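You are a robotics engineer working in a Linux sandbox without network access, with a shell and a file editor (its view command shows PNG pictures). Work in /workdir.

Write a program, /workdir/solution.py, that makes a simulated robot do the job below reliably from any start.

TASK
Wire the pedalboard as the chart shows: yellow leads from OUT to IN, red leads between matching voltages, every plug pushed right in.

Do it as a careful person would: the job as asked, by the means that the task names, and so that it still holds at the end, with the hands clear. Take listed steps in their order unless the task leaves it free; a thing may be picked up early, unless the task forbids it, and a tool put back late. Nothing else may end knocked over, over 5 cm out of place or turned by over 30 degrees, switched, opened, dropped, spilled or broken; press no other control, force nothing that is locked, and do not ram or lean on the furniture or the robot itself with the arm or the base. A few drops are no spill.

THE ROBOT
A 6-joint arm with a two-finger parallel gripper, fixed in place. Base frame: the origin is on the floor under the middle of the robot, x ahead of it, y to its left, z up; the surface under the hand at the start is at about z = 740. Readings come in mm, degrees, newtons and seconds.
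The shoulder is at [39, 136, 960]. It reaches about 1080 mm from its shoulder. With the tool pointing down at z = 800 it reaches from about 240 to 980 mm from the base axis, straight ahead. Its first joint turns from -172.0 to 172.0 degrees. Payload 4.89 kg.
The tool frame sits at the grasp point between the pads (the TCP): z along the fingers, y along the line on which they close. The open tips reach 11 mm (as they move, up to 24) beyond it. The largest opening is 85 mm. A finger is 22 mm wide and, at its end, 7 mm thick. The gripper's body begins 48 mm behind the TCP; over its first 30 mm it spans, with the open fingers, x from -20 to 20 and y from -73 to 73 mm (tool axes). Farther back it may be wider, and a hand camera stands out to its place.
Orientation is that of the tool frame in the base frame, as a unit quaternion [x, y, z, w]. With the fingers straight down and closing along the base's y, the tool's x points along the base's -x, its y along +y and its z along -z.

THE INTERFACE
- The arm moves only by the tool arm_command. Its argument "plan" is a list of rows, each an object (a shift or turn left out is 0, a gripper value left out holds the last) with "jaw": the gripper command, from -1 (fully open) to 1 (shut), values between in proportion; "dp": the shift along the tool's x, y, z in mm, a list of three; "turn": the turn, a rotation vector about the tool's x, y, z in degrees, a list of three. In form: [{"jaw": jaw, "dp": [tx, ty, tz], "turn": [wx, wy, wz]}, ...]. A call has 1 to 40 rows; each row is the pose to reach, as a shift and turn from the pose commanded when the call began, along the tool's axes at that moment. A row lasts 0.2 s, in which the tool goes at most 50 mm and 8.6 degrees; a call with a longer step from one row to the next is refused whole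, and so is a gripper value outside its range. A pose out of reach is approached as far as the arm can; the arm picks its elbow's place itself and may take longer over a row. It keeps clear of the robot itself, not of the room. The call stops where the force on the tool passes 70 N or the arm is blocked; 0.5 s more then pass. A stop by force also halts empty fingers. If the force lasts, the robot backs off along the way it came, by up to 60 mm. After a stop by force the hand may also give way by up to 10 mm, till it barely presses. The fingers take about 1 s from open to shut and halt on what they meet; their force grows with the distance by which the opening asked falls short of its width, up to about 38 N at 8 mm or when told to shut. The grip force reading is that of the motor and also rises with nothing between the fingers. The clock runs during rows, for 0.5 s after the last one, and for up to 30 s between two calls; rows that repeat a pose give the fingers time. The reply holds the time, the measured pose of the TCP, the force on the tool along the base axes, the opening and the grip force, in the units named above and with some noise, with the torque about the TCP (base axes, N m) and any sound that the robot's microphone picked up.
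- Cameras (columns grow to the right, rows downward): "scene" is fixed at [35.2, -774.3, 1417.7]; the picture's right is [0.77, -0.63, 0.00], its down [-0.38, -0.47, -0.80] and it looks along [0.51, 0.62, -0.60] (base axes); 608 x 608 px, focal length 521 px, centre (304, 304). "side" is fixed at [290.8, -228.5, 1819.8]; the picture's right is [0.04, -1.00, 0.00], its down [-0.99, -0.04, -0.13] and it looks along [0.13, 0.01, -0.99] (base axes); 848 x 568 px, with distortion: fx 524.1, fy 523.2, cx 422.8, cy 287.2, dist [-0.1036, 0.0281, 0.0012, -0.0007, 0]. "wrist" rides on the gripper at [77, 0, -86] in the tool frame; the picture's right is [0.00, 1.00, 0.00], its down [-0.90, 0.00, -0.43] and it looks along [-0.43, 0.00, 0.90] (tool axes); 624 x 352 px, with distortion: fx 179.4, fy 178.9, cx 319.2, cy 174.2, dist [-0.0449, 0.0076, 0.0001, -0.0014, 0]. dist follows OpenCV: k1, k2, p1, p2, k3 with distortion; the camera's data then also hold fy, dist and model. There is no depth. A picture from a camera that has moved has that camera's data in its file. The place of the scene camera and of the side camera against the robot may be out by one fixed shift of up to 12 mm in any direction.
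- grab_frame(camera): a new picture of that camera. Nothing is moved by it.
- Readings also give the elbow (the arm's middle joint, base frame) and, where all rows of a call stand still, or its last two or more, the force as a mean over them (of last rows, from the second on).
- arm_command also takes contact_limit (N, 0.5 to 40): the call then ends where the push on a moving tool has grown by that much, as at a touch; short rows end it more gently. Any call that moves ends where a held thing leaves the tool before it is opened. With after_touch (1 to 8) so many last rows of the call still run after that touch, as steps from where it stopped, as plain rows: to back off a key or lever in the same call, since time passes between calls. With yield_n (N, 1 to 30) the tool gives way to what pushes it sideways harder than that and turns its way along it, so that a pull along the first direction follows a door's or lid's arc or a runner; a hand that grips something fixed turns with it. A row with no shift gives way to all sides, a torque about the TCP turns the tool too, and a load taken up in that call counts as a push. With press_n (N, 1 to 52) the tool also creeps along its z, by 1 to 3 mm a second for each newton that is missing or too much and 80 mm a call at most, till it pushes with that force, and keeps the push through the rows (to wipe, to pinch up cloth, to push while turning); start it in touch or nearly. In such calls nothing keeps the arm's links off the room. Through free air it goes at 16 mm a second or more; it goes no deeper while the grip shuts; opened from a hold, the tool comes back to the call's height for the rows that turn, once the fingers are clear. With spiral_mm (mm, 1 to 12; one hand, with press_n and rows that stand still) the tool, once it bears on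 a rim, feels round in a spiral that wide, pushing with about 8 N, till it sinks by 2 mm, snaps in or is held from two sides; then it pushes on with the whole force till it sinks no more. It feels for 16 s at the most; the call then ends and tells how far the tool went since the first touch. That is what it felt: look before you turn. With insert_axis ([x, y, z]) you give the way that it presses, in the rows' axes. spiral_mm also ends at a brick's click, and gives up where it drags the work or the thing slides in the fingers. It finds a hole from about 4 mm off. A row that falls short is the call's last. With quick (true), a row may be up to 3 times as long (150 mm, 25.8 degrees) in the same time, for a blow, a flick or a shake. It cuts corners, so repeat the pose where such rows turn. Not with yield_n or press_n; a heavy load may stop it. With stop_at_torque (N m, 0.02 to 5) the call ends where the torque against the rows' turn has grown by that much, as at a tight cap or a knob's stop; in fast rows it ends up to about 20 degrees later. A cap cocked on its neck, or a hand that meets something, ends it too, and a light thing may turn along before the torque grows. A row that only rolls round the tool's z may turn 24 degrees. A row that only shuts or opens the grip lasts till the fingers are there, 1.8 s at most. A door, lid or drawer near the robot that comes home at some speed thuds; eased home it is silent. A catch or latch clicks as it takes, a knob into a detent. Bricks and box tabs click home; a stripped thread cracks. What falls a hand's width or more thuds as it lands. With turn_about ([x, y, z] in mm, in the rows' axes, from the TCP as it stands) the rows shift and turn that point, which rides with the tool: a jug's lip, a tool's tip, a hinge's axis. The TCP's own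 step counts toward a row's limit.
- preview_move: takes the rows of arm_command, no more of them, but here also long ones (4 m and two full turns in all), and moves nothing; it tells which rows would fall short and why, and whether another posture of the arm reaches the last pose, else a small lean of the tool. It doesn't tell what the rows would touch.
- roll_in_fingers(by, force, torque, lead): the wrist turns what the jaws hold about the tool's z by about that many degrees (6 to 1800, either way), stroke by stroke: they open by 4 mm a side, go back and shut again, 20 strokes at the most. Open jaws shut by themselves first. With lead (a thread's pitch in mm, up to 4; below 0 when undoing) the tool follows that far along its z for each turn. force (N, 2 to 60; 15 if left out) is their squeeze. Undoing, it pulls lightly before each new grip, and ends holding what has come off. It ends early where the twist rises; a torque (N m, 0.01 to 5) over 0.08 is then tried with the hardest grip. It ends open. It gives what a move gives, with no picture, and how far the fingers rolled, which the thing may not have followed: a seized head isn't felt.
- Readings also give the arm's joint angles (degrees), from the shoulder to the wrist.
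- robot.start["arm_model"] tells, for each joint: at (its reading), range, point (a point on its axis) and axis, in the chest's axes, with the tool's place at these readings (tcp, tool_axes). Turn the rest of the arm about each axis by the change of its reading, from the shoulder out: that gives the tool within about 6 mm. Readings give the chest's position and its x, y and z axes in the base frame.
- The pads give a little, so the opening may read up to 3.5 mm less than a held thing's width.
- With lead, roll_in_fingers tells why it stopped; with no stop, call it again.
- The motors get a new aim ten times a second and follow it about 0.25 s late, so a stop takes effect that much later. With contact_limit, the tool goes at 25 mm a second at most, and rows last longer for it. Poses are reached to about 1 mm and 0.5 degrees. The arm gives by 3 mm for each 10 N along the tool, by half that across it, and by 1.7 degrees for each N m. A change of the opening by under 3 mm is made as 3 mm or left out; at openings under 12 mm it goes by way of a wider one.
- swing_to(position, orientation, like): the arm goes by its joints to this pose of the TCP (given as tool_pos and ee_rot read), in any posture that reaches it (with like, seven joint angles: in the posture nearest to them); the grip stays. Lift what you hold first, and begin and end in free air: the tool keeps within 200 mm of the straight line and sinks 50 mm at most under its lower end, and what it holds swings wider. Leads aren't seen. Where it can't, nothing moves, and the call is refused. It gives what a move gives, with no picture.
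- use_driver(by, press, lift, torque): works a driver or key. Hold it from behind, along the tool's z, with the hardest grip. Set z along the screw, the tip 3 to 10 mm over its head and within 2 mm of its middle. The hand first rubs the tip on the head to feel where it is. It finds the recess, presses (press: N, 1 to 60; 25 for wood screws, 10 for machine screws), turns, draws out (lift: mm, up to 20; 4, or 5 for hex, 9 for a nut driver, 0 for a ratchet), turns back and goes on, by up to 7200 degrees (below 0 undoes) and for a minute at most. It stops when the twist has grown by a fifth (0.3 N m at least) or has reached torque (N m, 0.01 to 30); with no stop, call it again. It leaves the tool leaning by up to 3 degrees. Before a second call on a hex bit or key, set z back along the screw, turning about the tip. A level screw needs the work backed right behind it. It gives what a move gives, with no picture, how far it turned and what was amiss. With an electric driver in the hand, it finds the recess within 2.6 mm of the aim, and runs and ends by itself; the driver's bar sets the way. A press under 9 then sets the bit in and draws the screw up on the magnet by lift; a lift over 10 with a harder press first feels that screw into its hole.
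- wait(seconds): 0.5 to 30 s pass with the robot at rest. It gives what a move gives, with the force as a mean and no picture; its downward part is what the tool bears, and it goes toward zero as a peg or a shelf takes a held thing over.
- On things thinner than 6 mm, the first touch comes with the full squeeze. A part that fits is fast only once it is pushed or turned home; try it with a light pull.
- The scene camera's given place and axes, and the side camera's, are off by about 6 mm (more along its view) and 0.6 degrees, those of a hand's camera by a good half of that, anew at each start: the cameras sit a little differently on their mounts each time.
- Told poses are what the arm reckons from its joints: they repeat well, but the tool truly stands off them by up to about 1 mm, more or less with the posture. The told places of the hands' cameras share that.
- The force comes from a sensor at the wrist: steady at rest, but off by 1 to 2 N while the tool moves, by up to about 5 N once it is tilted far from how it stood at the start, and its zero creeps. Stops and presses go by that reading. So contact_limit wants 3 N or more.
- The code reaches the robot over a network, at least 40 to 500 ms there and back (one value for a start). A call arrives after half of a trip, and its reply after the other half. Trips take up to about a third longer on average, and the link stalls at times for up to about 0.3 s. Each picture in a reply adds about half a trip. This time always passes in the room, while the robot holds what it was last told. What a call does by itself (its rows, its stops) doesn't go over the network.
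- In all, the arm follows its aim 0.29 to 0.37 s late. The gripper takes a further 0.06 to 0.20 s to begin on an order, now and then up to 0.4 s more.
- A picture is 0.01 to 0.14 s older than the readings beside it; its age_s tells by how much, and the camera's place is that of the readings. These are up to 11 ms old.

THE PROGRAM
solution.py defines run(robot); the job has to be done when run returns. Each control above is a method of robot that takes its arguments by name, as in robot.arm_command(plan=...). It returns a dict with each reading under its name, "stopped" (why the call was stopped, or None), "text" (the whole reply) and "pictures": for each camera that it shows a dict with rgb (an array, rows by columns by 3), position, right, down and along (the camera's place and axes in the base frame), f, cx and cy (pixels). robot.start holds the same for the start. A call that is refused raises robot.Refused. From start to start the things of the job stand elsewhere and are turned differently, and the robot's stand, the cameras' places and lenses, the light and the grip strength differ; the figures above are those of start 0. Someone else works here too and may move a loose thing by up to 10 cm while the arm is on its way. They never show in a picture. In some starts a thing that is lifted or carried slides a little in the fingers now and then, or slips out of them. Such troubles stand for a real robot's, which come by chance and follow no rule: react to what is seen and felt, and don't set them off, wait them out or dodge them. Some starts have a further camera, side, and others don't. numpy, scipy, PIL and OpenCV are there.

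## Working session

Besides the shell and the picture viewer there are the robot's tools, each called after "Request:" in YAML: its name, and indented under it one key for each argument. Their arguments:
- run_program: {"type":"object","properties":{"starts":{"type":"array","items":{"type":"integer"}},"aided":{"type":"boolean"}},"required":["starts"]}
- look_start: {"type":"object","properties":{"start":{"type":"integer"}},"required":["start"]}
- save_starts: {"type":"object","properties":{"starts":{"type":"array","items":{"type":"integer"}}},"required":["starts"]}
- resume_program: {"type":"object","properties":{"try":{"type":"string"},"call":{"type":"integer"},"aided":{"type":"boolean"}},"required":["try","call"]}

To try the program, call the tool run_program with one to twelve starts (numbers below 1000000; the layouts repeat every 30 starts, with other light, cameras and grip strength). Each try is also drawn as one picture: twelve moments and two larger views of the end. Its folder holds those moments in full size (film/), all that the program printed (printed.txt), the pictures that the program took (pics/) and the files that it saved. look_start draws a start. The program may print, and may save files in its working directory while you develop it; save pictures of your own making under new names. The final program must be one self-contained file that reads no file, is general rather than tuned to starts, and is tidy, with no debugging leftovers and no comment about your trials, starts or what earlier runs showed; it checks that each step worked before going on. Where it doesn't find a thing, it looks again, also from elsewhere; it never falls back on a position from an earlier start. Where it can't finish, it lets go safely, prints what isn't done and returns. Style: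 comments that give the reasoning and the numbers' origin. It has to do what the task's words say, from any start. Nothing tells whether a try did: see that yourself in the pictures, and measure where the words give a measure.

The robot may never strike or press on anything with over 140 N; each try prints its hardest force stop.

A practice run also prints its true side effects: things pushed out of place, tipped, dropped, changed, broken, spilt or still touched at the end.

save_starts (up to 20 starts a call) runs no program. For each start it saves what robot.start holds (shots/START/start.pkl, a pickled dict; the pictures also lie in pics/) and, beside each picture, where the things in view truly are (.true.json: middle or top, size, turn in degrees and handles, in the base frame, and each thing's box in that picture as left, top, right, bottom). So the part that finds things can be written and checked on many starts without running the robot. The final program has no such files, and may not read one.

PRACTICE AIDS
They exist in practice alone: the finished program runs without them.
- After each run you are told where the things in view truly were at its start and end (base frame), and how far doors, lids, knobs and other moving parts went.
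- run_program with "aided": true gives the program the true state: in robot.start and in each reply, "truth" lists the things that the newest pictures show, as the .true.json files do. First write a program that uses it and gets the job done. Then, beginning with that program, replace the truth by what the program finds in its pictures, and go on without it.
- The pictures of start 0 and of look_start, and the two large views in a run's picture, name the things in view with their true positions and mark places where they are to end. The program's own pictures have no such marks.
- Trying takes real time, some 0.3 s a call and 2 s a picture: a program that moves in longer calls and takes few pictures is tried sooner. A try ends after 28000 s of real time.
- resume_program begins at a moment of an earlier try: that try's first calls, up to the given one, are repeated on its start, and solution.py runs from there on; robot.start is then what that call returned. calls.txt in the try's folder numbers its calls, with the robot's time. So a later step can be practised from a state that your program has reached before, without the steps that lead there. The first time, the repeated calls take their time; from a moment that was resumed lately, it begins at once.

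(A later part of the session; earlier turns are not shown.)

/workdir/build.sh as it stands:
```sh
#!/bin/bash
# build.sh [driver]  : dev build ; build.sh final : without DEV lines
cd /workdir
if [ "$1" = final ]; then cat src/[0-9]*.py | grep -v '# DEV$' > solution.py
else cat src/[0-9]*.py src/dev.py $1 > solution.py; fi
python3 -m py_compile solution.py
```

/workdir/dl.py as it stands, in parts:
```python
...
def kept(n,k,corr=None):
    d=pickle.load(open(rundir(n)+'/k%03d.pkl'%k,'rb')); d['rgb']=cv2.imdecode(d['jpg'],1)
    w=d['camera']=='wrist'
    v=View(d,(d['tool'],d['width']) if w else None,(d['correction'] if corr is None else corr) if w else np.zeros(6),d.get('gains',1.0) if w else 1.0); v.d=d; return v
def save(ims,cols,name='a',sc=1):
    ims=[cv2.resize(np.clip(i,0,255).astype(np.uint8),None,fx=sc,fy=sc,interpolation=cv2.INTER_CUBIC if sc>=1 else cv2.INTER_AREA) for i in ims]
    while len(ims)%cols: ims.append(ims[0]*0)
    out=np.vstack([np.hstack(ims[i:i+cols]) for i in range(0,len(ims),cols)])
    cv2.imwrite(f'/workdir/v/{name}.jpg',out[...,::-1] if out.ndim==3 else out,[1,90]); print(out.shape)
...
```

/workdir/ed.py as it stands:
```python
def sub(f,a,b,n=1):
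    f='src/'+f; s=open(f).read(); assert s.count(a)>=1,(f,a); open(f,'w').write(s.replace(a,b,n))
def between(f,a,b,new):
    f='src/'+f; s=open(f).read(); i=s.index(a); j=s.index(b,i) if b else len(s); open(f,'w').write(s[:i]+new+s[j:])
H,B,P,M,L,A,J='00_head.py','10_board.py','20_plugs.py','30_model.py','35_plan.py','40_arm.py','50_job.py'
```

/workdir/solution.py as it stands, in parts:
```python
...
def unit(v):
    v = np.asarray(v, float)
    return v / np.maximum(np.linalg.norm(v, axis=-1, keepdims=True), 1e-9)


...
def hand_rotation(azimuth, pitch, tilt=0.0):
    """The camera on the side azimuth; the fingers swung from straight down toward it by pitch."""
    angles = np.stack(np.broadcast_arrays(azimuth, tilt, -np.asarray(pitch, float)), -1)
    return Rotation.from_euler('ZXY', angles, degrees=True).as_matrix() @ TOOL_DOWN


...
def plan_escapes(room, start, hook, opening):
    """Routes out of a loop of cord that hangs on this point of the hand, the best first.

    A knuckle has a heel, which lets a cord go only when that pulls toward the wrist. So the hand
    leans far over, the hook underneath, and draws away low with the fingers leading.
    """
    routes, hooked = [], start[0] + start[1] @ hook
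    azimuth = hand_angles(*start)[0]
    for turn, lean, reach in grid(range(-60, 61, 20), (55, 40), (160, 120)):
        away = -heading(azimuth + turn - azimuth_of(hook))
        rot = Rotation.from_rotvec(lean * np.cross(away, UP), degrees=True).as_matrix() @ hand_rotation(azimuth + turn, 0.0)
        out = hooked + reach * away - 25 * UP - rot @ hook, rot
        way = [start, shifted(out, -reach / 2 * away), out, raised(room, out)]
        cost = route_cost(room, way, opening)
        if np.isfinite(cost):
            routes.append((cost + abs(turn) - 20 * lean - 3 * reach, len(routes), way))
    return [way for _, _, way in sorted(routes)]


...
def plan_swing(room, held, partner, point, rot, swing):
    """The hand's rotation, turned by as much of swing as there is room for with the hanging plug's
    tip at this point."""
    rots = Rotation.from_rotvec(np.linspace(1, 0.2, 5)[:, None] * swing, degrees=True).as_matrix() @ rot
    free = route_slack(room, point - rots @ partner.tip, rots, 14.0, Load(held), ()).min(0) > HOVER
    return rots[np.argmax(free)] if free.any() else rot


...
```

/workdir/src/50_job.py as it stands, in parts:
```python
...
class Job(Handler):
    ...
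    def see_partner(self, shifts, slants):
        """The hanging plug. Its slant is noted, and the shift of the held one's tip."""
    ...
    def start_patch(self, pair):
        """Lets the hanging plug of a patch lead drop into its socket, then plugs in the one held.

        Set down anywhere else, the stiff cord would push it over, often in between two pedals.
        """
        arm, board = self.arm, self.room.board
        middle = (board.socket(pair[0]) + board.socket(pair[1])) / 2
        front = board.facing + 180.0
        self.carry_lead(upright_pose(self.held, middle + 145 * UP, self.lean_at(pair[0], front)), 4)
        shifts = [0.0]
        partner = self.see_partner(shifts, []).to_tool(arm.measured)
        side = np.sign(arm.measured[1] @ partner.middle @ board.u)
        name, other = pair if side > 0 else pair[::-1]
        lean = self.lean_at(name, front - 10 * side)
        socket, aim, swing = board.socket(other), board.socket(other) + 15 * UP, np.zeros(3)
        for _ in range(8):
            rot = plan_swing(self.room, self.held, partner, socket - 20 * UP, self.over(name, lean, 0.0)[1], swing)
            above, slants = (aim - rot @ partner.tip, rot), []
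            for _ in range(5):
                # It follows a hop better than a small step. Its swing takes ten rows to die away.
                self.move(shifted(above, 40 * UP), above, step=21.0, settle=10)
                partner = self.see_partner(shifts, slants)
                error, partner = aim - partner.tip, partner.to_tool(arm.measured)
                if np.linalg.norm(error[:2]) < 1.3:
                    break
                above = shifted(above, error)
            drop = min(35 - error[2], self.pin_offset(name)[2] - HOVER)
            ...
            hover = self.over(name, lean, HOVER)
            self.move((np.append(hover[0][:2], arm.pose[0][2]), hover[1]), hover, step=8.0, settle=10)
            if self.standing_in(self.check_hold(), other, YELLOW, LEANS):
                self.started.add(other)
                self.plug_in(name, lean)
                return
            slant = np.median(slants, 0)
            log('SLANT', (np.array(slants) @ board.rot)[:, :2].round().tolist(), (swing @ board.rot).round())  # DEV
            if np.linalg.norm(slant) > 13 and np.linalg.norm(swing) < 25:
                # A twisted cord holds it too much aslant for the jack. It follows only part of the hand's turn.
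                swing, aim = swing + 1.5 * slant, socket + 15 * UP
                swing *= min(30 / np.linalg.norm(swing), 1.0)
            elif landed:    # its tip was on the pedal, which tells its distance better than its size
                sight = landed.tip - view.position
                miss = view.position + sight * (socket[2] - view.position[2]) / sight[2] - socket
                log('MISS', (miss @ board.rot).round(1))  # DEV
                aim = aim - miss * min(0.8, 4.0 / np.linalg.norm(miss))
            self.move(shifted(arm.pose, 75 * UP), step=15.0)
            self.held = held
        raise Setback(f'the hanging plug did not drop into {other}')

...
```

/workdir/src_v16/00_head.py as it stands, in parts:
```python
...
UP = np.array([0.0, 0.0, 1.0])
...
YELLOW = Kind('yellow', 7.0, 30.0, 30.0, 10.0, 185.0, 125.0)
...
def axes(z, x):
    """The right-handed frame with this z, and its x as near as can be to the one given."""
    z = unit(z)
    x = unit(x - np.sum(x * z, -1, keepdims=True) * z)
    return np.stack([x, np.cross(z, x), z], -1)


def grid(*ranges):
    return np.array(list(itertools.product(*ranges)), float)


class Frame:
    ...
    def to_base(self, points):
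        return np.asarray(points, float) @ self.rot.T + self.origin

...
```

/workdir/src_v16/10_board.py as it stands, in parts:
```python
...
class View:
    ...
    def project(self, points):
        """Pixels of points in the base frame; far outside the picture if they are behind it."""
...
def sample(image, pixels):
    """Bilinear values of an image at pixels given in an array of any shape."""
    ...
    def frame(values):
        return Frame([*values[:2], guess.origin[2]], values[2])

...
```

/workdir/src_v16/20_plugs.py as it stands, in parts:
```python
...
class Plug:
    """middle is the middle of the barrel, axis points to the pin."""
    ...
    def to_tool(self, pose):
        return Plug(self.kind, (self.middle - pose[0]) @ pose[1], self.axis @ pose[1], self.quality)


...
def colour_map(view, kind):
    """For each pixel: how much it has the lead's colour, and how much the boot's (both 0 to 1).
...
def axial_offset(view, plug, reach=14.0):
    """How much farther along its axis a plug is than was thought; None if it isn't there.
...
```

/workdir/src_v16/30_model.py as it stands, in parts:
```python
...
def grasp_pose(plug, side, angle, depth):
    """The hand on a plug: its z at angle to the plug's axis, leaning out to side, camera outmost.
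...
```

View /workdir/v/a.jpg

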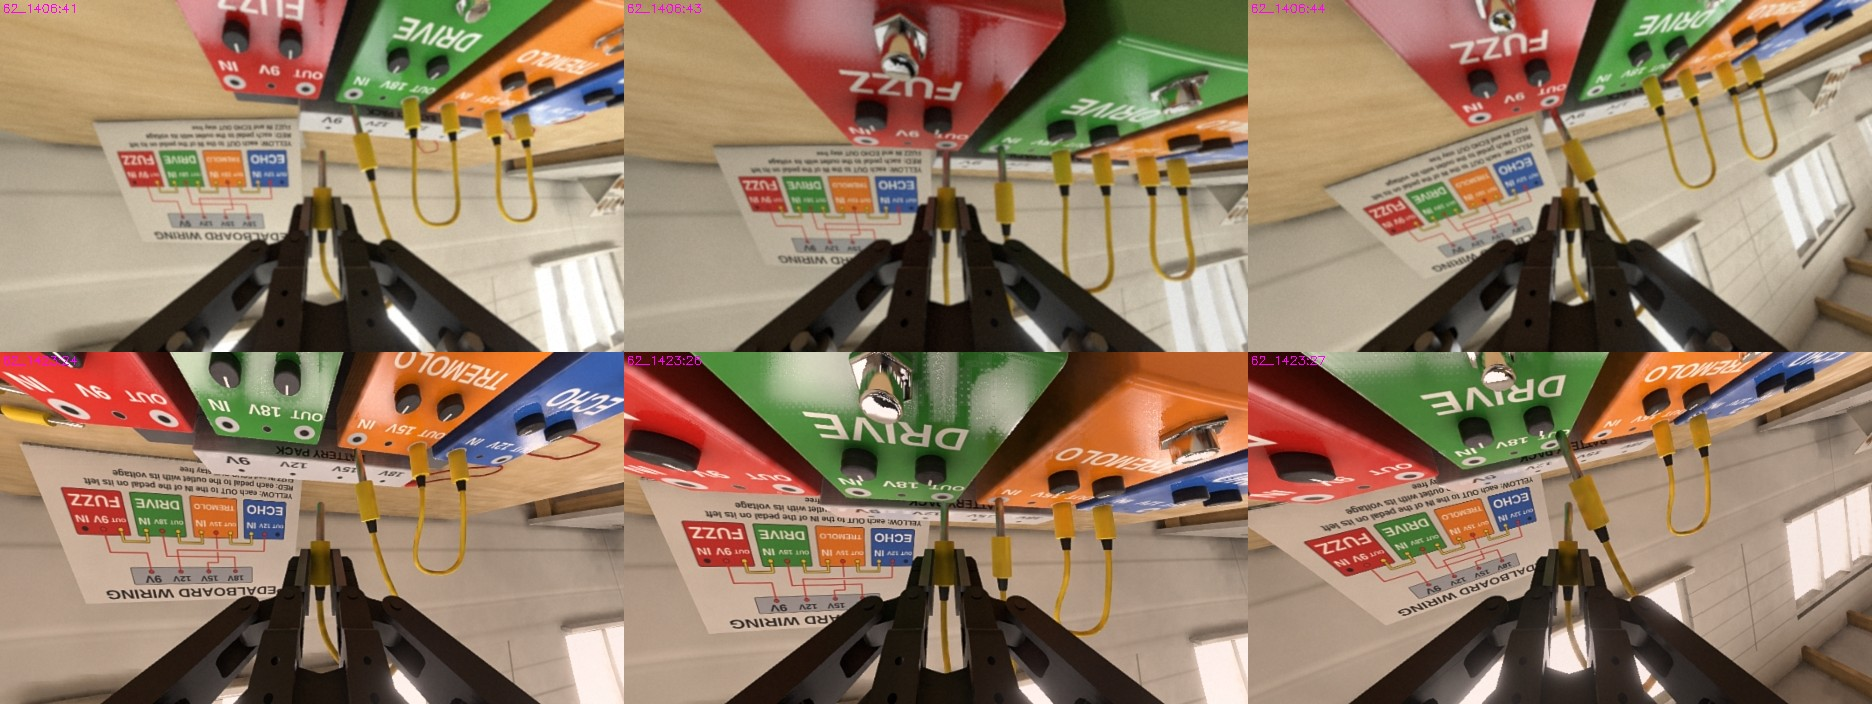

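```bash
cd /workdir && cat dl.py; cat src/40_arm.py; cat src/dev.py; grep -n "def colour_map" -A24 src/20_plugs.py
```

```text
import glob,pickle,sys
exec(''.join(open(f).read() for f in sorted(glob.glob('/workdir/src/[0-9]*.py'))))
def log(*a): print(*a)
def rundir(n):
    n=str(n).split('_'); return glob.glob('/workdir/runs/%03d_start%s'%(int(n[0]),n[1] if len(n)>1 else '*'))[0]
def kept(n,k,corr=None):
    d=pickle.load(open(rundir(n)+'/k%03d.pkl'%k,'rb')); d['rgb']=cv2.imdecode(d['jpg'],1)
    w=d['camera']=='wrist'
    v=View(d,(d['tool'],d['width']) if w else None,(d['correction'] if corr is None else corr) if w else np.zeros(6),d.get('gains',1.0) if w else 1.0); v.d=d; return v
def save(ims,cols,name='a',sc=1):
    ims=[cv2.resize(np.clip(i,0,255).astype(np.uint8),None,fx=sc,fy=sc,interpolation=cv2.INTER_CUBIC if sc>=1 else cv2.INTER_AREA) for i in ims]
    while len(ims)%cols: ims.append(ims[0]*0)
    out=np.vstack([np.hstack(ims[i:i+cols]) for i in range(0,len(ims),cols)])
    cv2.imwrite(f'/workdir/v/{name}.jpg',out[...,::-1] if out.ndim==3 else out,[1,90]); print(out.shape)
def show(room,p):
    m=room.board.to_local(p.middle); a=p.axis@room.board.rot
    return '(%.0f %.0f %.1f az%.0f el%.0f q%.2f)'%(*m,np.degrees(np.arctan2(-a[0],a[1]))%360,np.degrees(np.arcsin(a[2])),p.quality)
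import re
def room_of(n,seated=()):
    t=open(rundir(n)+'/log.txt').read(); m=re.search(r'CAL \[(.*?)\] (\S+)',t)
    B=pickle.load(open('/workdir/boards.pkl','rb')); s=int(str(n).split('_')[1])%30
    room=Room(Frame([float(x) for x in m[1].split()],float(m[2])),Frame(*B[s][2:]))
    for nm in seated: room.seated[nm]=YELLOW if any(nm in p for p in PATCHES) else RED
    return room
def upto(nm):
    a=[x for p in PATCHES+FEEDS for x in p]; return a[:a.index(nm)]
def plug_at(room,kind,u,v,z,az,el=0):
    return Plug(kind,room.board.to_base([u,v,z]),heading(room.board.facing+az)*np.cos(np.radians(el))+np.sin(np.radians(el))*UP)
def why(room,start,goal,opening=24.,load=None):
    for nm,p in (('start',start),('goal',goal)):
        po=Posture(*p); print(' ',nm,room.board.to_local(p[0]).round(),p[0].round(),hand_angles(*p).round(),'span %.0f roll %.0f pan %.0f'%(po.span,po.roll,po.pan),np.round(room.clearance(*p,opening),0))
    r=plan_route(room,start,goal,opening,load); print('  route',r and len(r))
def job_at(room,pose,opening=24.):
    class A: pass
    j=Job.__new__(Job); j.room=room; j.arm=A(); j.arm.opening=opening; j.arm.pose=pose; j.arm.resync=lambda:None; j.arm.look=lambda:None; j.held=None; j.loose=[]; j.scans=[]
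    j.move=lambda *a,**k:None
    j.slow=0
    def follow(p,r,**o):
        j.slow+=len(p)*bool(o); j.arm.pose=(p[-1],r[-1]); return True
    j.arm.follow=follow; j.arm.width=13.; j.put=None
    return j
true_miss=lambda *a:''
# ---------------------------------------------------------------------------------------------
# The robot.
# ---------------------------------------------------------------------------------------------
class Setback(Exception):
    """A step didn't work; whoever catches this looks again and makes a new plan."""


class Caught(Exception):
    """The hand is caught in a cord, and could get free only by tearing at it."""


class Arm:
    """Absolute poses on top of the robot's relative rows. pose is the one last commanded."""

    def __init__(self, robot):
        self.robot = robot
        self.reading = robot.start
        self.pose = self.measured
        self.opening = OPEN
        self.astray = False         # whether the robot's commanded pose may be off ours
        self.tare = np.zeros(3)     # the force reading with nothing touched
        self.snapped = False        # whether a plug was heard to snap home since this was reset
        self.correction, self.gains = np.zeros(6), 1.0      # of the hand camera

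    @property
    def measured(self):
        return (np.array(self.reading['tool_pos'], float),
                Rotation.from_quat(self.reading['ee_rot']).as_matrix())

    @property
    def force(self):
        return np.array(self.reading.get('mean force', self.reading['ft_force']), float)

    @property
    def load(self):
        return self.force - self.tare

    @property
    def width(self):
        return self.reading['gripper_width']

    def rows(self, positions, rots):
        position, rot = self.pose
        turns = Rotation.from_matrix(rot.T @ rots).as_rotvec(degrees=True)
        return [{'dp': shift.tolist(), 'turn': turn.tolist(), 'jaw': 1.0 - 2.0 * self.opening / OPEN}
                for shift, turn in zip((positions - position) @ rot, turns)]

    def command(self, positions, rots, **options):
        """One call. True if it ran through all of its rows."""
        try:
            self.reading = self.robot.arm_command(plan=self.rows(positions, rots), **options)
        except self.robot.Refused as refusal:
            raise Setback(f'a move was refused ({refusal})') from None
        self.snapped |= any(line.startswith('heard') and 'snap' in line
                            for line in self.reading['text'].splitlines())
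        whole = not self.reading['stopped'] and 'out of reach' not in self.reading['text']
        self.pose = positions[-1], rots[-1]
        if not whole or 'press_n' in options:
            self.pose, self.astray = self.measured, True
        trace(self, len(positions), options)  # DEV
        return whole

    def resync(self):
        """In free air: counts from where the tool is, which takes out the arm's 1 mm of error.

        After a stop our commanded pose may be off the robot's, turn and all.
        """
        if self.astray:
            self.shift(np.zeros(3), settle=2)
            log('RESYNC', (self.measured[0] - self.pose[0]).round(1))  # DEV
        self.pose = self.measured if self.astray else (self.measured[0], self.pose[1])
        self.astray = False

    def follow(self, positions, rots, **options):
        """Any number of rows. True if the arm got through them without a stop."""
        while len(positions):
            # A call takes 40 rows, and a row's turn is ambiguous from half a turn on.
            turned = Rotation.from_matrix(self.pose[1].T @ rots[:40]).magnitude() > np.radians(170)
            count = np.argmax(turned) if turned.any() else 40
            if not self.command(positions[:count], rots[:count], **options):
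                return False
            positions, rots = positions[count:], rots[count:]
        return True

    def move(self, *poses, step=45.0, turn=8.0, settle=0, **options):
        """Straight legs through the poses, and settle more rows at the last."""
        return self.follow(*interpolate([self.pose, *poses, *[poses[-1]] * settle], step, turn), **options)

    def shift(self, by, **options):
        return self.move((self.pose[0] + by, self.pose[1]), **options)

    def grip(self, opening):
        self.opening = opening
        self.shift(np.zeros(3), settle=1)

    def look(self, camera='wrist'):
        reply = self.robot.grab_frame(camera=camera)
        picture = reply['pictures'][camera]
        self.truth = reply.get('truth')  # DEV
        keep(self, picture, camera)  # DEV
        return self.view(picture, camera)

    def view(self, picture, camera):
        if camera != 'wrist':
            return View(picture)
        return View(picture, (self.measured, self.width), self.correction, self.gains)


import pickle as _pk, time as _tm
_KEPT=[0]; _T=[_tm.time(),_tm.process_time()]
_LOG=[None]
def log(*a):
    if _LOG[0] is None: _LOG[0]=open('log.txt','a',buffering=1)
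    print(*a,file=_LOG[0])
_STD=('time','tool_pos','ee_rot','ft_force','torque','gripper_width','gripper_force','joint angles','elbow','chest position','chest axes',"joints allow a turn about the tool's z of",'mean force')
def trace(arm,n,options):
    L=arm.reading; extra=[l[:150] for l in L['text'].split('\n') if l.split(':')[0] not in _STD+('stops so far',)]
    o={k:(np.round(v,2).tolist() if not isinstance(v,bool) else v) for k,v in options.items() if k!='insert_axis'}
    now=[_tm.time(),_tm.process_time()]
    log('   t%.0f (%.1f/%.1f) %dr'%(L['time'],now[0]-_T[0],now[1]-_T[1],n),o or '','p',L['tool_pos'],'F',arm.force.round(1).tolist(),'w',L['gripper_width'],'e%.1f/%.2f'%(np.linalg.norm(arm.measured[0]-arm.pose[0]),np.degrees(Rotation.from_matrix(arm.measured[1].T@arm.pose[1]).magnitude())),extra or '')
    _T[:]=now
def keep(arm,picture,camera):
    _KEPT[0]+=1
    d={k:v for k,v in picture.items() if k!='rgb'}
    d['jpg']=cv2.imencode('.png',picture['rgb'])[1]
    d.update(camera=camera,correction=arm.correction,gains=arm.gains,tool=arm.measured,width=arm.width,time=arm.reading['time'],truth=getattr(arm,'truth',None))
    _pk.dump(d,open('k%03d.pkl'%_KEPT[0],'wb')); log('   k%03d'%_KEPT[0],camera)

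def show(room,p):
    m=room.board.to_local(p.middle); a=p.axis@room.board.rot
    return '(%.0f %.0f %.1f az%.0f el%.0f q%.2f)'%(*m,np.degrees(np.arctan2(-a[0],a[1]))%360,np.degrees(np.arcsin(a[2])),p.quality)

def _true(job,p):
    T=[t for t in (getattr(job.arm,'truth',None) or []) if t['name'].startswith(p.kind.colour) and t['name'].endswith('plug')]
    c=p.middle+p.axis*(10 if p.kind is YELLOW else 0)
    T=[t for t in T if np.linalg.norm(t['centre']-c)<25]
    return (min(T,key=lambda t:np.linalg.norm(t['centre']-c)),c) if T else (None,c)
def in_hand(job):
    t,c=_true(job,job.held.to_base(job.arm.measured)); r=job.arm.measured[1]
    return '' if t is None else 'true: out %.1f up %.1f tilt %d'%((t['centre']-c)@unit(r[:,0]*(1,1,0)),(t['centre']-c)[2],t['tilt'])
def true_miss(job,p):
    t,c=_true(job,p)
    return '' if t is None else 'err %s at %s tilt %d'%(((c-t['centre'])@job.room.board.rot).round(1),job.room.board.to_local(t['centre']).round(),t['tilt'])
66:def colour_map(view, kind):
67-    """For each pixel: how much it has the lead's colour, and how much the boot's (both 0 to 1).
68-
69-    Ratios are used, so that shade doesn't matter. Each ramp runs from what the table or the
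70-    orange pedal give to what the lead gives.
71-    """
72-    if kind not in view.cache:
73-        r, g, b = np.moveaxis(view.rgb * view.gains, -1, 0)
74-        bright = np.maximum(np.maximum(r, g), b)
75-        scale = bright + 12
76-        if kind is YELLOW:
77-            colour = ramp((np.minimum(r, g) - b) / scale, 0.30, 0.54) * ramp(g / (r + 1), 0.62, 0.72)
78-        else:
79-            colour = ramp((r - np.maximum(g, b)) / scale, 0.22, 0.55) * ramp((g - b) / scale, 0.32, 0.22)
80-        around = cv2.GaussianBlur(cv2.dilate(bright, np.ones((9, 9))), (0, 0), 3)
81-        dark = ramp(bright / (around + 1), 0.7, 0.35) * (1 - colour)
82-        view.cache[kind] = np.stack([colour, dark], -1).astype(np.float32)
83-    return view.cache[kind]
84-
85-
86-def plug_quality(views, kind, middles, directions):
87-    """How much like a plug the pictures look at these poses: about 1 for a real one.
88-
89-    The barrel has to be coloured and the strips beside it and past its ends not, and the boot
90-    and the cord's start have to be where they belong. On one side it may touch another plug.
```

```bash
cd /workdir && cat > t70.py <<'E'
from dl import *
ims=[]
for run,ks in (('62_1423',(24,26,27)),('62_1406',(41,43,44))):
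    for k in ks:
        v=kept(run,k); tool=v.d['tool']
        p=Plug(YELLOW,np.zeros(3),np.array([1.,0,0])); pos,rot=grasp_pose(p,UP[None],55.0,6.3)
        held=p.to_tool((pos[0],rot[0])); plug=held.to_base(tool)
        kind=YELLOW; half=15; sight=v.position-(plug.middle-half*plug.axis); frame=axes(plug.axis,sight)
        rim = kind.radius if sight @ plug.axis > 0 else 0.65 * kind.radius
        offs=np.arange(-8,12,1.); local=grid((rim,),(-1.2,0,1.2),offs-half).reshape(3,-1,3); px=v.project(plug.middle+local@frame.T)
        r,g,b=(sample(v.rgb,px)*v.gains).mean(0).T
        print(run,k,axial_offset(v,plug)); print('  br',np.maximum(r,g).round()); print('  st',(np.minimum(r,g)-b).round()); print('  co',sample(colour_map(v,kind),px)[...,0].mean(0).round(1))
        c=px[1,8].astype(int); ims.append(v.rgb[c[1]-45:c[1]+30,c[0]-30:c[0]+30]*1.8)
save(ims,6,sc=5)
E
python3 t70.py
```

```text
62_1423 24 -0.625
  br [42. 40. 35. 30. 27. 26. 25. 31. 96. 86. 76. 74. 72. 71. 71. 69. 68. 67.
 65. 64.]
  st [ 8.  4.  3.  3.  3.  3.  4. 19. 45. 56. 53. 52. 52. 51. 50. 49. 48. 46.
 45. 44.]
  co [0.  0.  0.  0.  0.  0.  0.  0.5 0.5 0.9 1.  1.  1.  1.  1.  1.  1.  1.
 1.  1. ]
62_1423 26 -0.625
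  br [37. 34. 31. 28. 25. 23. 23. 33. 84. 75. 71. 70. 68. 69. 69. 68. 66. 64.
 64. 62.]
  st [ 6.  4.  4.  3.  3.  3.  5. 19. 43. 53. 52. 52. 51. 51. 50. 49. 49. 48.
 47. 45.]
  co [0.  0.  0.  0.  0.  0.  0.  0.4 0.6 1.  1.  1.  1.  1.  1.  1.  1.  1.
 1.  1. ]
62_1423 27 None
  br [39. 35. 32. 29. 27. 26. 25. 25. 47. 52. 44. 42. 41. 38. 38. 39. 40. 42.
 45. 47.]
  st [ 6.  3.  3.  2.  2.  2.  3.  6. 16. 24. 24. 23. 21. 21. 21. 21. 22. 23.
 25. 27.]
  co [0.  0.  0.  0.  0.  0.  0.  0.  0.  0.3 0.5 0.5 0.4 0.5 0.5 0.5 0.5 0.5
 0.6 0.6]
62_1406 41 0.375
  br [ 86.  45.  33.  33.  32.  30.  30.  32.  61. 116. 124. 112. 109. 106.
 105. 104. 104. 102. 101. 100.]
  st [30. 13.  6.  5.  4.  3.  4. 10. 28. 55. 69. 71. 70. 68. 68. 65. 64. 64.
 63. 61.]
  co [0.1 0.  0.  0.  0.  0.  0.  0.  0.4 0.5 0.8 1.  1.  1.  1.  1.  1.  1.
 1.  1. ]
62_1406 43 -0.125
  br [ 56.  32.  27.  25.  26.  24.  24.  35.  82. 111. 100.  94.  92.  92.
  91.  90.  89.  88.  86.  85.]
  st [18.  7.  3.  4.  3.  3.  5. 16. 38. 57. 63. 60. 58. 57. 56. 54. 54. 53.
 53. 52.]
  co [0.1 0.  0.  0.  0.  0.  0.  0.2 0.5 0.7 1.  1.  1.  1.  1.  1.  1.  1.
 1.  1. ]
62_1406 44 None
  br [67. 36. 28. 26. 26. 26. 24. 26. 58. 96. 87. 76. 73. 70. 67. 66. 67. 67.
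 67. 66.]
  st [20.  8.  4.  3.  3.  3.  4.  9. 26. 42. 48. 46. 43. 40. 38. 37. 36. 36.
 36. 37.]
  co [0.1 0.  0.  0.  0.  0.  0.  0.  0.3 0.4 0.7 0.8 0.6 0.5 0.4 0.4 0.4 0.3
 0.4 0.3]
(375, 1800, 3)
```

View /workdir/v/a.jpg

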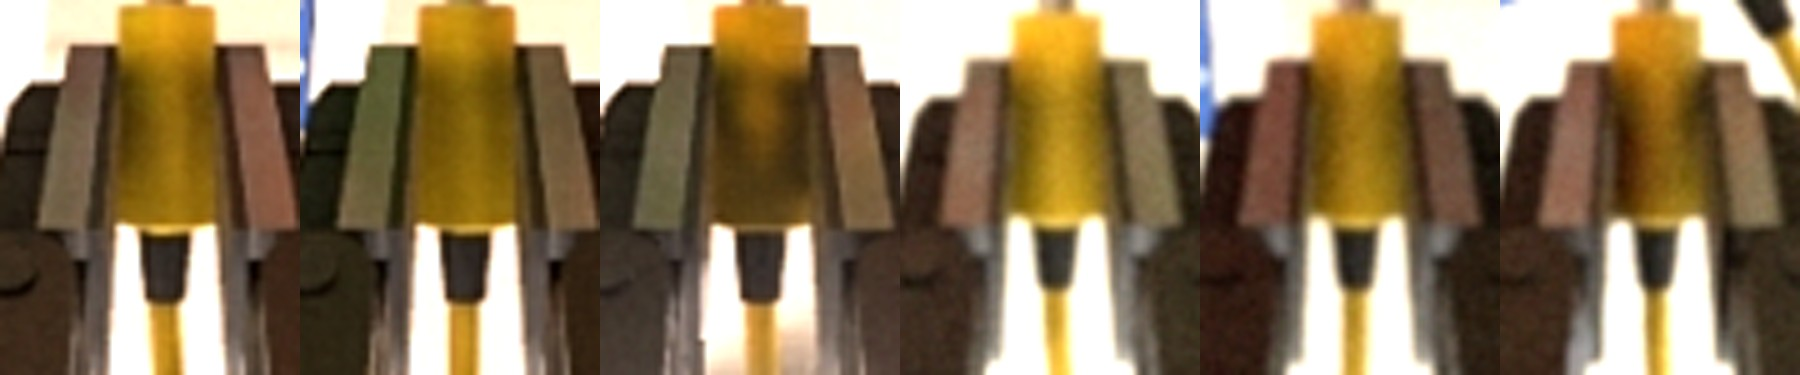

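```bash
cd /workdir && python3 - <<'E'
from ed import *
sub(J,"""        shifts = [0.0]
        partner = self.see_partner(shifts, []).to_tool(arm.measured)
""","""        shifts, slants = [0.0], []
        partner = self.see_partner(shifts, slants).to_tool(arm.measured)
""")
sub(J,"""        for _ in range(8):
            rot = plan_swing(""","""        for attempt in range(8):
            rot = plan_swing(""")
sub(J,"""            above, slants = (aim - rot @ partner.tip, rot), []
""","""            above = aim - rot @ partner.tip, rot
""")
sub(J,"""            if np.linalg.norm(slant) > 13 and np.linalg.norm(swing) < 25:
                # A twisted cord holds it too much aslant for the jack. It follows only part of the hand's turn.
                swing, aim = swing + 1.5 * slant, socket + 15 * UP
                swing *= min(30 / np.linalg.norm(swing), 1.0)
""","""            if attempt == 2 and np.linalg.norm(slant) > 13:
                # A twisted cord holds it too much aslant for the jack. The hand makes up for that as
                # far as it can without hiding one plug or shading the other.
                swing, aim = 14 * unit(slant), socket + 15 * UP
""")
E
sed -n '/def start_patch/,/did not drop into/p' src/50_job.py; ./build.sh final && python3 lint.py; wc -l solution.py; cp -r src src_v17
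```

```text
    def start_patch(self, pair):
        """Lets the hanging plug of a patch lead drop into its socket, then plugs in the one held.

        Set down anywhere else, the stiff cord would push it over, often in between two pedals.
        """
        arm, board = self.arm, self.room.board
        middle = (board.socket(pair[0]) + board.socket(pair[1])) / 2
        front = board.facing + 180.0
        self.carry_lead(upright_pose(self.held, middle + 145 * UP, self.lean_at(pair[0], front)), 4)
        shifts, slants = [0.0], []
        partner = self.see_partner(shifts, slants).to_tool(arm.measured)
        side = np.sign(arm.measured[1] @ partner.middle @ board.u)
        name, other = pair if side > 0 else pair[::-1]
        lean = self.lean_at(name, front - 10 * side)
        socket, aim, swing = board.socket(other), board.socket(other) + 15 * UP, np.zeros(3)
        for attempt in range(8):
            rot = plan_swing(self.room, self.held, partner, socket - 20 * UP, self.over(name, lean, 0.0)[1], swing)
            above = aim - rot @ partner.tip, rot
            for _ in range(5):
                # It follows a hop better than a small step. Its swing takes ten rows to die away.
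                self.move(shifted(above, 40 * UP), above, step=21.0, settle=10)
                partner = self.see_partner(shifts, slants)
                error, partner = aim - partner.tip, partner.to_tool(arm.measured)
                if np.linalg.norm(error[:2]) < 1.3:
                    break
                above = shifted(above, error)
            drop = min(35 - error[2], self.pin_offset(name)[2] - HOVER)
            self.move(shifted(arm.pose, -drop * UP), step=18.0, settle=3)
            view = arm.look()
            landed, held = self.find_partner(view), self.held
            self.follow_tip(shifts)
            hover = self.over(name, lean, HOVER)
            self.move((np.append(hover[0][:2], arm.pose[0][2]), hover[1]), hover, step=8.0, settle=10)
            if self.standing_in(self.check_hold(), other, YELLOW, LEANS):
                self.started.add(other)
                self.plug_in(name, lean)
                return
            slant = np.median(slants, 0)
            log('SLANT', (np.array(slants) @ board.rot)[:, :2].round().tolist(), (swing @ board.rot).round())  # DEV
            if attempt == 2 and np.linalg.norm(slant) > 13:
                # A twisted cord holds it too much aslant for the jack. The hand makes up for that as
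                # far as it can without hiding one plug or shading the other.
                swing, aim = 14 * unit(slant), socket + 15 * UP
            elif landed:    # its tip was on the pedal, which tells its distance better than its size
                sight = landed.tip - view.position
                miss = view.position + sight * (socket[2] - view.position[2]) / sight[2] - socket
                log('MISS', (miss @ board.rot).round(1))  # DEV
                aim = aim - miss * min(0.8, 4.0 / np.linalg.norm(miss))
            self.move(shifted(arm.pose, 75 * UP), step=15.0)
            self.held = held
        raise Setback(f'the hanging plug did not drop into {other}')
unused top []
unused methods Kind []
unused methods Frame []
unused methods View []
unused methods Plug []
unused methods Posture []
unused methods Room []
unused methods Setback []
unused methods Caught []
unused methods Arm []
unused methods Lookout []
unused methods Handler []
unused methods Job []
unused attrs set()
undefined []
long [1071]
['    return np.stack([(r - g) / total, (g - b) / total, 0.15 * np.log(total)], -1)', "                        print(f'Setback with the lead between {pair[0]} and {pair[1]}: {setback}.')", "        print(f'Nothing is wired: {setback}.')", "        print(f'Stopped: {trouble}.')", "        print(f'Not done: the lead between {first} and {second}.')", "        print('All seven leads are plugged in.')"]
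19 # The things. Sizes are measured in calibrated pictures of the hand camera.
22 # table to the tops of the pedals and of the battery pack
23 # the black plate under them
24 # u of each middle
31 # What the chart shows, in the order of work. The patch leads come first, as the limp power leads
32 # could cover their jacks. The outlets are filled from the left, as the hand leans over those to
33 # the right. Of each power lead, the socket from which its free end lies handiest comes first.
37 # an A3 card, leaning back
54 # how far below the TCP the other plug ends when one is held up
110 # Pictures, and finding the board and the chart in them.
157 # Each finger widens from its tip, faster from its knuckle on; then comes the palm.
166 # remap wants sides under 32767
272 # too slanted, or hidden
318 # its usual size, per pixel of noise
340 # Finding plugs.
466 # from the axis to each ray
468 # edges are 2.5 pixels wide
494 # a turn is counted as mm at 20 mm from the middle
520 # angle round it, place along it
550 # 0.18: its dim border
581 # the blob of two plugs that touch has its peak between them
584 # evenly over the sphere, on a golden-angle spiral
604 # its outline has run into a neighbour's
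621 # from behind: the boot's
622 # 5 mm of the boot and 8 mm of the barrel are compared
653 # 3.2: the pin's radius
682 # The arm and the room as shapes, to plan with. Poses are (position, rotation matrix), also stacked.
684 # Link lengths, from the joint axes in robot.start['arm_model'].
688 # the nearly shut fingers reach this far past the TCP
689 # half of a finger's width
692 # where a loop of cord can hang
723 # Folded tighter than 185 mm the wrist meets the shoulder; 817 mm is the stretched arm.
750 # palm, box
752 # camera, stalk
775 # socket name: the kind of plug that is home in it
776 # poses short of which the hand has met something unforeseen
790 # The pedals are alike and symmetric, so fold them all onto one half of one.
793 # knob
794 # footswitch
804 # 8: its pose's error
822 # the stiff yellow ones stand as arches
828 # the red ones bend over just above the boot
927 # Planning: routes, viewpoints, grasps, and where to lay things.
929 # steeper suits the table, flatter suits the sockets
930 # from either end, for a plug that is only to be moved
931 # a pin's height over its socket before it goes in
932 # the opening at which one finger alone bears on a plug
933 # the opening that parts a patch lead's plugs by a finger or two
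934 # the last, straight part of the way to a plug
974 # The arm cuts corners at speed, so 20 mm of room is worth a detour. Loops of cord catch on
975 # fingers that go across, far less on those that go up or down.
1103 # leaning away from the robot
1159 # Cords that lie where the pads come down would be pinched along.
1163 # If it must, the wrist may brush the top third of a patch lead's arch, which bends aside.
1181 # The plug lags a little behind the finger. The idle finger is on the inside of the arc.
1189 # Pulled by its head, it leaves its neighbour's cord behind too.
1253 # Nearer the robot than the pedals, the table may end.
1322 # The robot.
1340 # whether the robot's commanded pose may be off ours
1341 # the force reading with nothing touched
1342 # whether a plug was heard to snap home since this was reset
1343 # of the hand camera
1395 # A call takes 40 rows, and a row's turn is ambiguous from half a turn on.
1426 # Looking for things.
1428 # From 15 N on a cord drags the board. The force reading drifts by up to 5 N as the hand tilts.
1429 # N; the cord of a held plug has caught
1430 # N; the hand has run into a cord
1431 # so far the fingertips get from a finished power lead that hangs on the hand
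1440 # the plug between the fingers, in the tool frame
1441 # sockets in which a plug was left standing, not yet right in
1442 # the free plugs that were last seen on the table
1443 # socket of a lead that is half plugged in: where its other plug was left
1444 # where the present lead's free end has been laid to turn it
1445 # views of the table, the newest last
1446 # the plug that was last put down, and a bonus for taking it again
1447 # on how many more routes the hand feels its way throughout
1466 # Each corner is given twice, for the arm to catch up; a hanging plug wants a gentle pace.
1469 # Among loops of cord the hand feels its way, until none of them can hang on it any more.
1505 # Leg by leg, as the force reading drifts with the hand's tilt.
1516 # the fingers just clear of a boot
1550 # From the front, the right, steeply and the left: u, v, distance, azimuth, pitch.
1575 # The colours alone place it up to 10 mm off. Where sockets say no better, it has stayed.
1615 # First on the side of the board where this colour is kept, then on it, and all round it.
1632 # The rearmost red ones go first, which clears the table where free ends are laid.
1662 # The plugs of other leads lie where they lay.
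1694 # only its cord can tip it, tail up
1701 # Handling plugs.
1703 # a hole takes a pin 1.5 mm off
1704 # N for each mm that the arm is asked past a contact
1705 # N; from about 21 N on a barrel slides through the pads
1706 # N; a push fit takes 45 N at most
1707 # the fingers read more than this on a boot, less on a cord
1708 # of a patch plug that stands loose in its jack
1709 # from close by, the camera measures a plug's height to about 1 mm
1710 # a latch already holds a little short of the stop
1711 # from farther off, a plug's height is measured less well
1761 # the cord takes some seconds to keep a new shape
1799 # The pads have centred the plug and turned it into their plane.
1815 # it is half as deep as wide
1830 # To the far side it goes in front of the sockets, where nothing stands high.
1832 # it might be one of those, or lie under one's cord
1844 # a plug that has turned in the fingers touches early
1908 # What it has just sunk and how deep it is add up to 2.4 mm at most on the rim, to 3.2 in a hole.
1922 # A side load jams the pin, so the hand gives way to it: the arm takes 7 N for a mm.
1925 # one that had jammed goes home with a jolt
1937 # with its pin in the socket, it can't be askew
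1997 # round the barrel of so low a plug, the fingers would meet its neighbour
2014 # With the pads beside the boot, the camera sees all of the barrel.
2022 # The snap comes up to 2 mm short of the stop, so a plug that doesn't look flush then is
2023 # pressed once more. Without a snap it has to have borne the hardest push, and to be flush.
2049 # on the boot, not on the cord or the barrel
2061 # The job.
2064 # s; the job takes a third of this
2090 # leg by leg, as the force reading drifts with the hand's tilt
2112 # The cord keeps it 20 to 45 mm to the side; what is farther off stands in the next pedal.
2162 # It follows a hop better than a small step. Its swing takes ten rows to die away.
2182 # A twisted cord holds it too much aslant for the jack. The hand makes up for that as
2183 # far as it can without hiding one plug or shading the other.
2185 # its tip was on the pedal, which tells its distance better than its size
2220 # Coming down aslant, the camera may slip under an earlier lead. The same way leads out again.
2242 # a plug that has turned in the fingers touches early
2256 # a lead that has come out again lies in the way, so it goes first
2279 # By its other plug, a lead that hung badly may hang well.
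2301 # From the free side of its row, and slanted enough to show its height.
2360 solution.py
```

```bash
cd /workdir && cat src/00_head.py; cat lint.py; grep -n -i "start\b.*[0-9]\{2,\}\|run 0\|trial\|earlier run\|debug\|log(" solution.py | head -20
```

```text
"""Wire the pedalboard: three yellow patch leads and four red power leads.

Lengths are in mm and angles in degrees. Board coordinates have their origin in the middle of the
pedals' row of sockets, u to the right along that row, v to the back and the third axis up.
"""
import itertools
from collections import namedtuple
from contextlib import contextmanager, suppress
from dataclasses import dataclass, replace

import cv2
import numpy as np
from scipy.optimize import least_squares
from scipy.spatial.transform import Rotation

UP = np.array([0.0, 0.0, 1.0])

# ---------------------------------------------------------------------------------------------
# The things. Sizes are measured in calibrated pictures of the hand camera.
# ---------------------------------------------------------------------------------------------
TABLE_Z = 740.0
BOARD_HEIGHT = 65.5             # table to the tops of the pedals and of the battery pack
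PLATE_HEIGHT = 20.5             # the black plate under them
PEDALS = {'ECHO': -158.4, 'TREMOLO': -52.8, 'DRIVE': 52.8, 'FUZZ': 158.4}     # u of each middle
OUTLETS = {'18V': -90.0, '15V': -30.0, '12V': 30.0, '9V': 90.0}
OUTLET_V = 77.0
SOCKETS = {f'{pedal} {name}': (u + du, 0.0) for pedal, u in PEDALS.items()
           for name, du in (('OUT', -30.0), ('DC', 0.0), ('IN', 30.0))}
SOCKETS.update({name: (u, OUTLET_V) for name, u in OUTLETS.items()})

# What the chart shows, in the order of work. The patch leads come first, as the limp power leads
# could cover their jacks. The outlets are filled from the left, as the hand leans over those to
# the right. Of each power lead, the socket from which its free end lies handiest comes first.
PATCHES = [('ECHO IN', 'TREMOLO OUT'), ('TREMOLO IN', 'DRIVE OUT'), ('DRIVE IN', 'FUZZ OUT')]
FEEDS = [('18V', 'DRIVE DC'), ('15V', 'TREMOLO DC'), ('ECHO DC', '12V'), ('9V', 'FUZZ DC')]

CHART_HALF_WIDTH, CHART_LENGTH, CHART_LEAN = 210.0, 297.0, 30.0      # an A3 card, leaning back

RGB = {'blue': (40, 85, 180), 'orange': (225, 120, 35), 'green': (60, 145, 55),
       'red': (190, 35, 35), 'grey': (175, 178, 182), 'black': (45, 45, 48),
       'wood': (190, 165, 120), 'white': (200, 198, 192)}
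PEDAL_COLOURS = ('blue', 'orange', 'green', 'red')


@dataclass(frozen=True)
class Kind:
    """A kind of lead. Each plug is a metal pin, a coloured barrel and a black boot, in a line."""
    colour: str
    radius: float
    barrel: float
    pin: float
    boot: float
    cord: float
    hang: float     # how far below the TCP the other plug ends when one is held up


YELLOW = Kind('yellow', 7.0, 30.0, 30.0, 10.0, 185.0, 125.0)
RED = Kind('red', 6.0, 26.0, 10.0, 10.0, 290.0, 275.0)


def unit(v):
    v = np.asarray(v, float)
    return v / np.maximum(np.linalg.norm(v, axis=-1, keepdims=True), 1e-9)


def heading(azimuth):
    """The level direction at this angle from the base's x."""
    a = np.radians(azimuth)
    return np.stack([np.cos(a), np.sin(a), np.zeros_like(a)], -1)


def azimuth_of(v):
    return np.degrees(np.arctan2(v[..., 1], v[..., 0]))


def wrap(angle):
    return (angle + 180.0) % 360.0 - 180.0


def axes(z, x):
    """The right-handed frame with this z, and its x as near as can be to the one given."""
    z = unit(z)
    x = unit(x - np.sum(x * z, -1, keepdims=True) * z)
    return np.stack([x, np.cross(z, x), z], -1)


def grid(*ranges):
    return np.array(list(itertools.product(*ranges)), float)


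class Frame:
    """An upright frame (the board's or the chart's); facing is the azimuth of its v."""

    def __init__(self, origin, facing):
        self.origin, self.facing = np.array(origin, float), float(facing)
        self.u, self.v = heading(facing - 90.0), heading(facing)
        self.rot = np.stack([self.u, self.v, UP], 1)

    def to_base(self, points):
        return np.asarray(points, float) @ self.rot.T + self.origin

    def to_local(self, points):
        return (np.asarray(points, float) - self.origin) @ self.rot

    def socket(self, name):
        return self.to_base([*SOCKETS[name], 0.0])


import ast,re,collections,builtins,tokenize,io
s=open('solution.py').read(); t=ast.parse(s)
use=collections.Counter(n.id for n in ast.walk(t) if isinstance(n,ast.Name) and isinstance(n.ctx,ast.Load))
att=collections.Counter(n.attr for n in ast.walk(t) if isinstance(n,ast.Attribute) and isinstance(n.ctx,ast.Load))
top=set()
for n in t.body:
    if isinstance(n,(ast.FunctionDef,ast.ClassDef)): top.add(n.name)
    elif isinstance(n,ast.Assign): top|={x.id for g in n.targets for x in ast.walk(g) if isinstance(x,ast.Name)}
    elif isinstance(n,(ast.Import,ast.ImportFrom)): top|={a.asname or a.name for a in n.names}
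print('unused top',[x for x in top if not use[x] and x!='run'])
for c in t.body:
    if isinstance(c,ast.ClassDef): print('unused methods',c.name,[f.name for f in c.body if isinstance(f,ast.FunctionDef) and not att[f.name] and not f.name.startswith('__')])
print('unused attrs',{n.attr for n in ast.walk(t) if isinstance(n,ast.Attribute) and isinstance(n.ctx,ast.Store) and not att[n.attr]})
for f in ast.walk(t):
    if isinstance(f,ast.FunctionDef):
        ld={n.id for n in ast.walk(f) if isinstance(n,ast.Name) and isinstance(n.ctx,ast.Load)}
        st={n.id for n in ast.walk(f) if isinstance(n,ast.Name) and isinstance(n.ctx,ast.Store)}|{a.arg for a in f.args.args}
        u=[x for x in st-ld if x not in('_','self')]
        if u: print('unused local',f.name,u)
alls={n.id for n in ast.walk(t) if isinstance(n,ast.Name) and isinstance(n.ctx,ast.Store)}|{n.arg for n in ast.walk(t) if isinstance(n,ast.arg)}|{n.name for n in ast.walk(t) if isinstance(n,(ast.FunctionDef,ast.ExceptHandler))}
print('undefined',[x for x in use if x not in top|alls and not hasattr(builtins,x)])
print('long',[i+1 for i,l in enumerate(s.split('\n')) if len(l)>120])
print(re.findall(r'.*(?:print\(|open\(|truth|log\(|DEV|pickle).*',s))
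for k in tokenize.generate_tokens(io.StringIO(s).readline):
    if k.type==tokenize.COMMENT and not k.string.startswith('# ---'): print(k.start[0],k.string)
176:    return np.stack([(r - g) / total, (g - b) / total, 0.15 * np.log(total)], -1)
1008:    heights += [(start[0][2] + a, goal[0][2] + b) for a, b in ((40, 40), (100, 0), (0, 100), (40, 150))]
1300:                corners = plan_route(room, start, shifted(down, 25 * UP), 12.0, Load(held, anchor))
1463:        corners = plan_route(self.room, start, goal, max(self.arm.opening, 12.0), load, skip, via)
1516:            self.retrace([shifted(start, 12 * UP), *way])       # the fingers just clear of a boot
1816:            way = [start, shifted(start, 20 * away + 15 * UP), shifted(start, 70 * away + 25 * UP)]
```

```bash
cd /workdir && python3 - <<'E'
from ed import *
sub(L,"""        rot = Rotation.from_rotvec(lean * np.cross(away, UP), degrees=True).as_matrix() @ hand_rotation(azimuth + turn, 0.0)
""","""        leaning = Rotation.from_rotvec(lean * np.cross(away, UP), degrees=True).as_matrix()
        rot = leaning @ hand_rotation(azimuth + turn, 0.0)
""")
E
./build.sh final && python3 lint.py | head -18 | tail -5; cp src/* src_v17/; cp solution.py solution_v17.py
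```

```text
unused attrs set()
undefined []
long []
['    return np.stack([(r - g) / total, (g - b) / total, 0.15 * np.log(total)], -1)', "                        print(f'Setback with the lead between {pair[0]} and {pair[1]}: {setback}.')", "        print(f'Nothing is wired: {setback}.')", "        print(f'Stopped: {trouble}.')", "        print(f'Not done: the lead between {first} and {second}.')", "        print('All seven leads are plugged in.')"]
19 # The things. Sizes are measured in calibrated pictures of the hand camera.
Exception ignored on flushing sys.stdout:
BrokenPipeError: [Errno 32] Broken pipe
```

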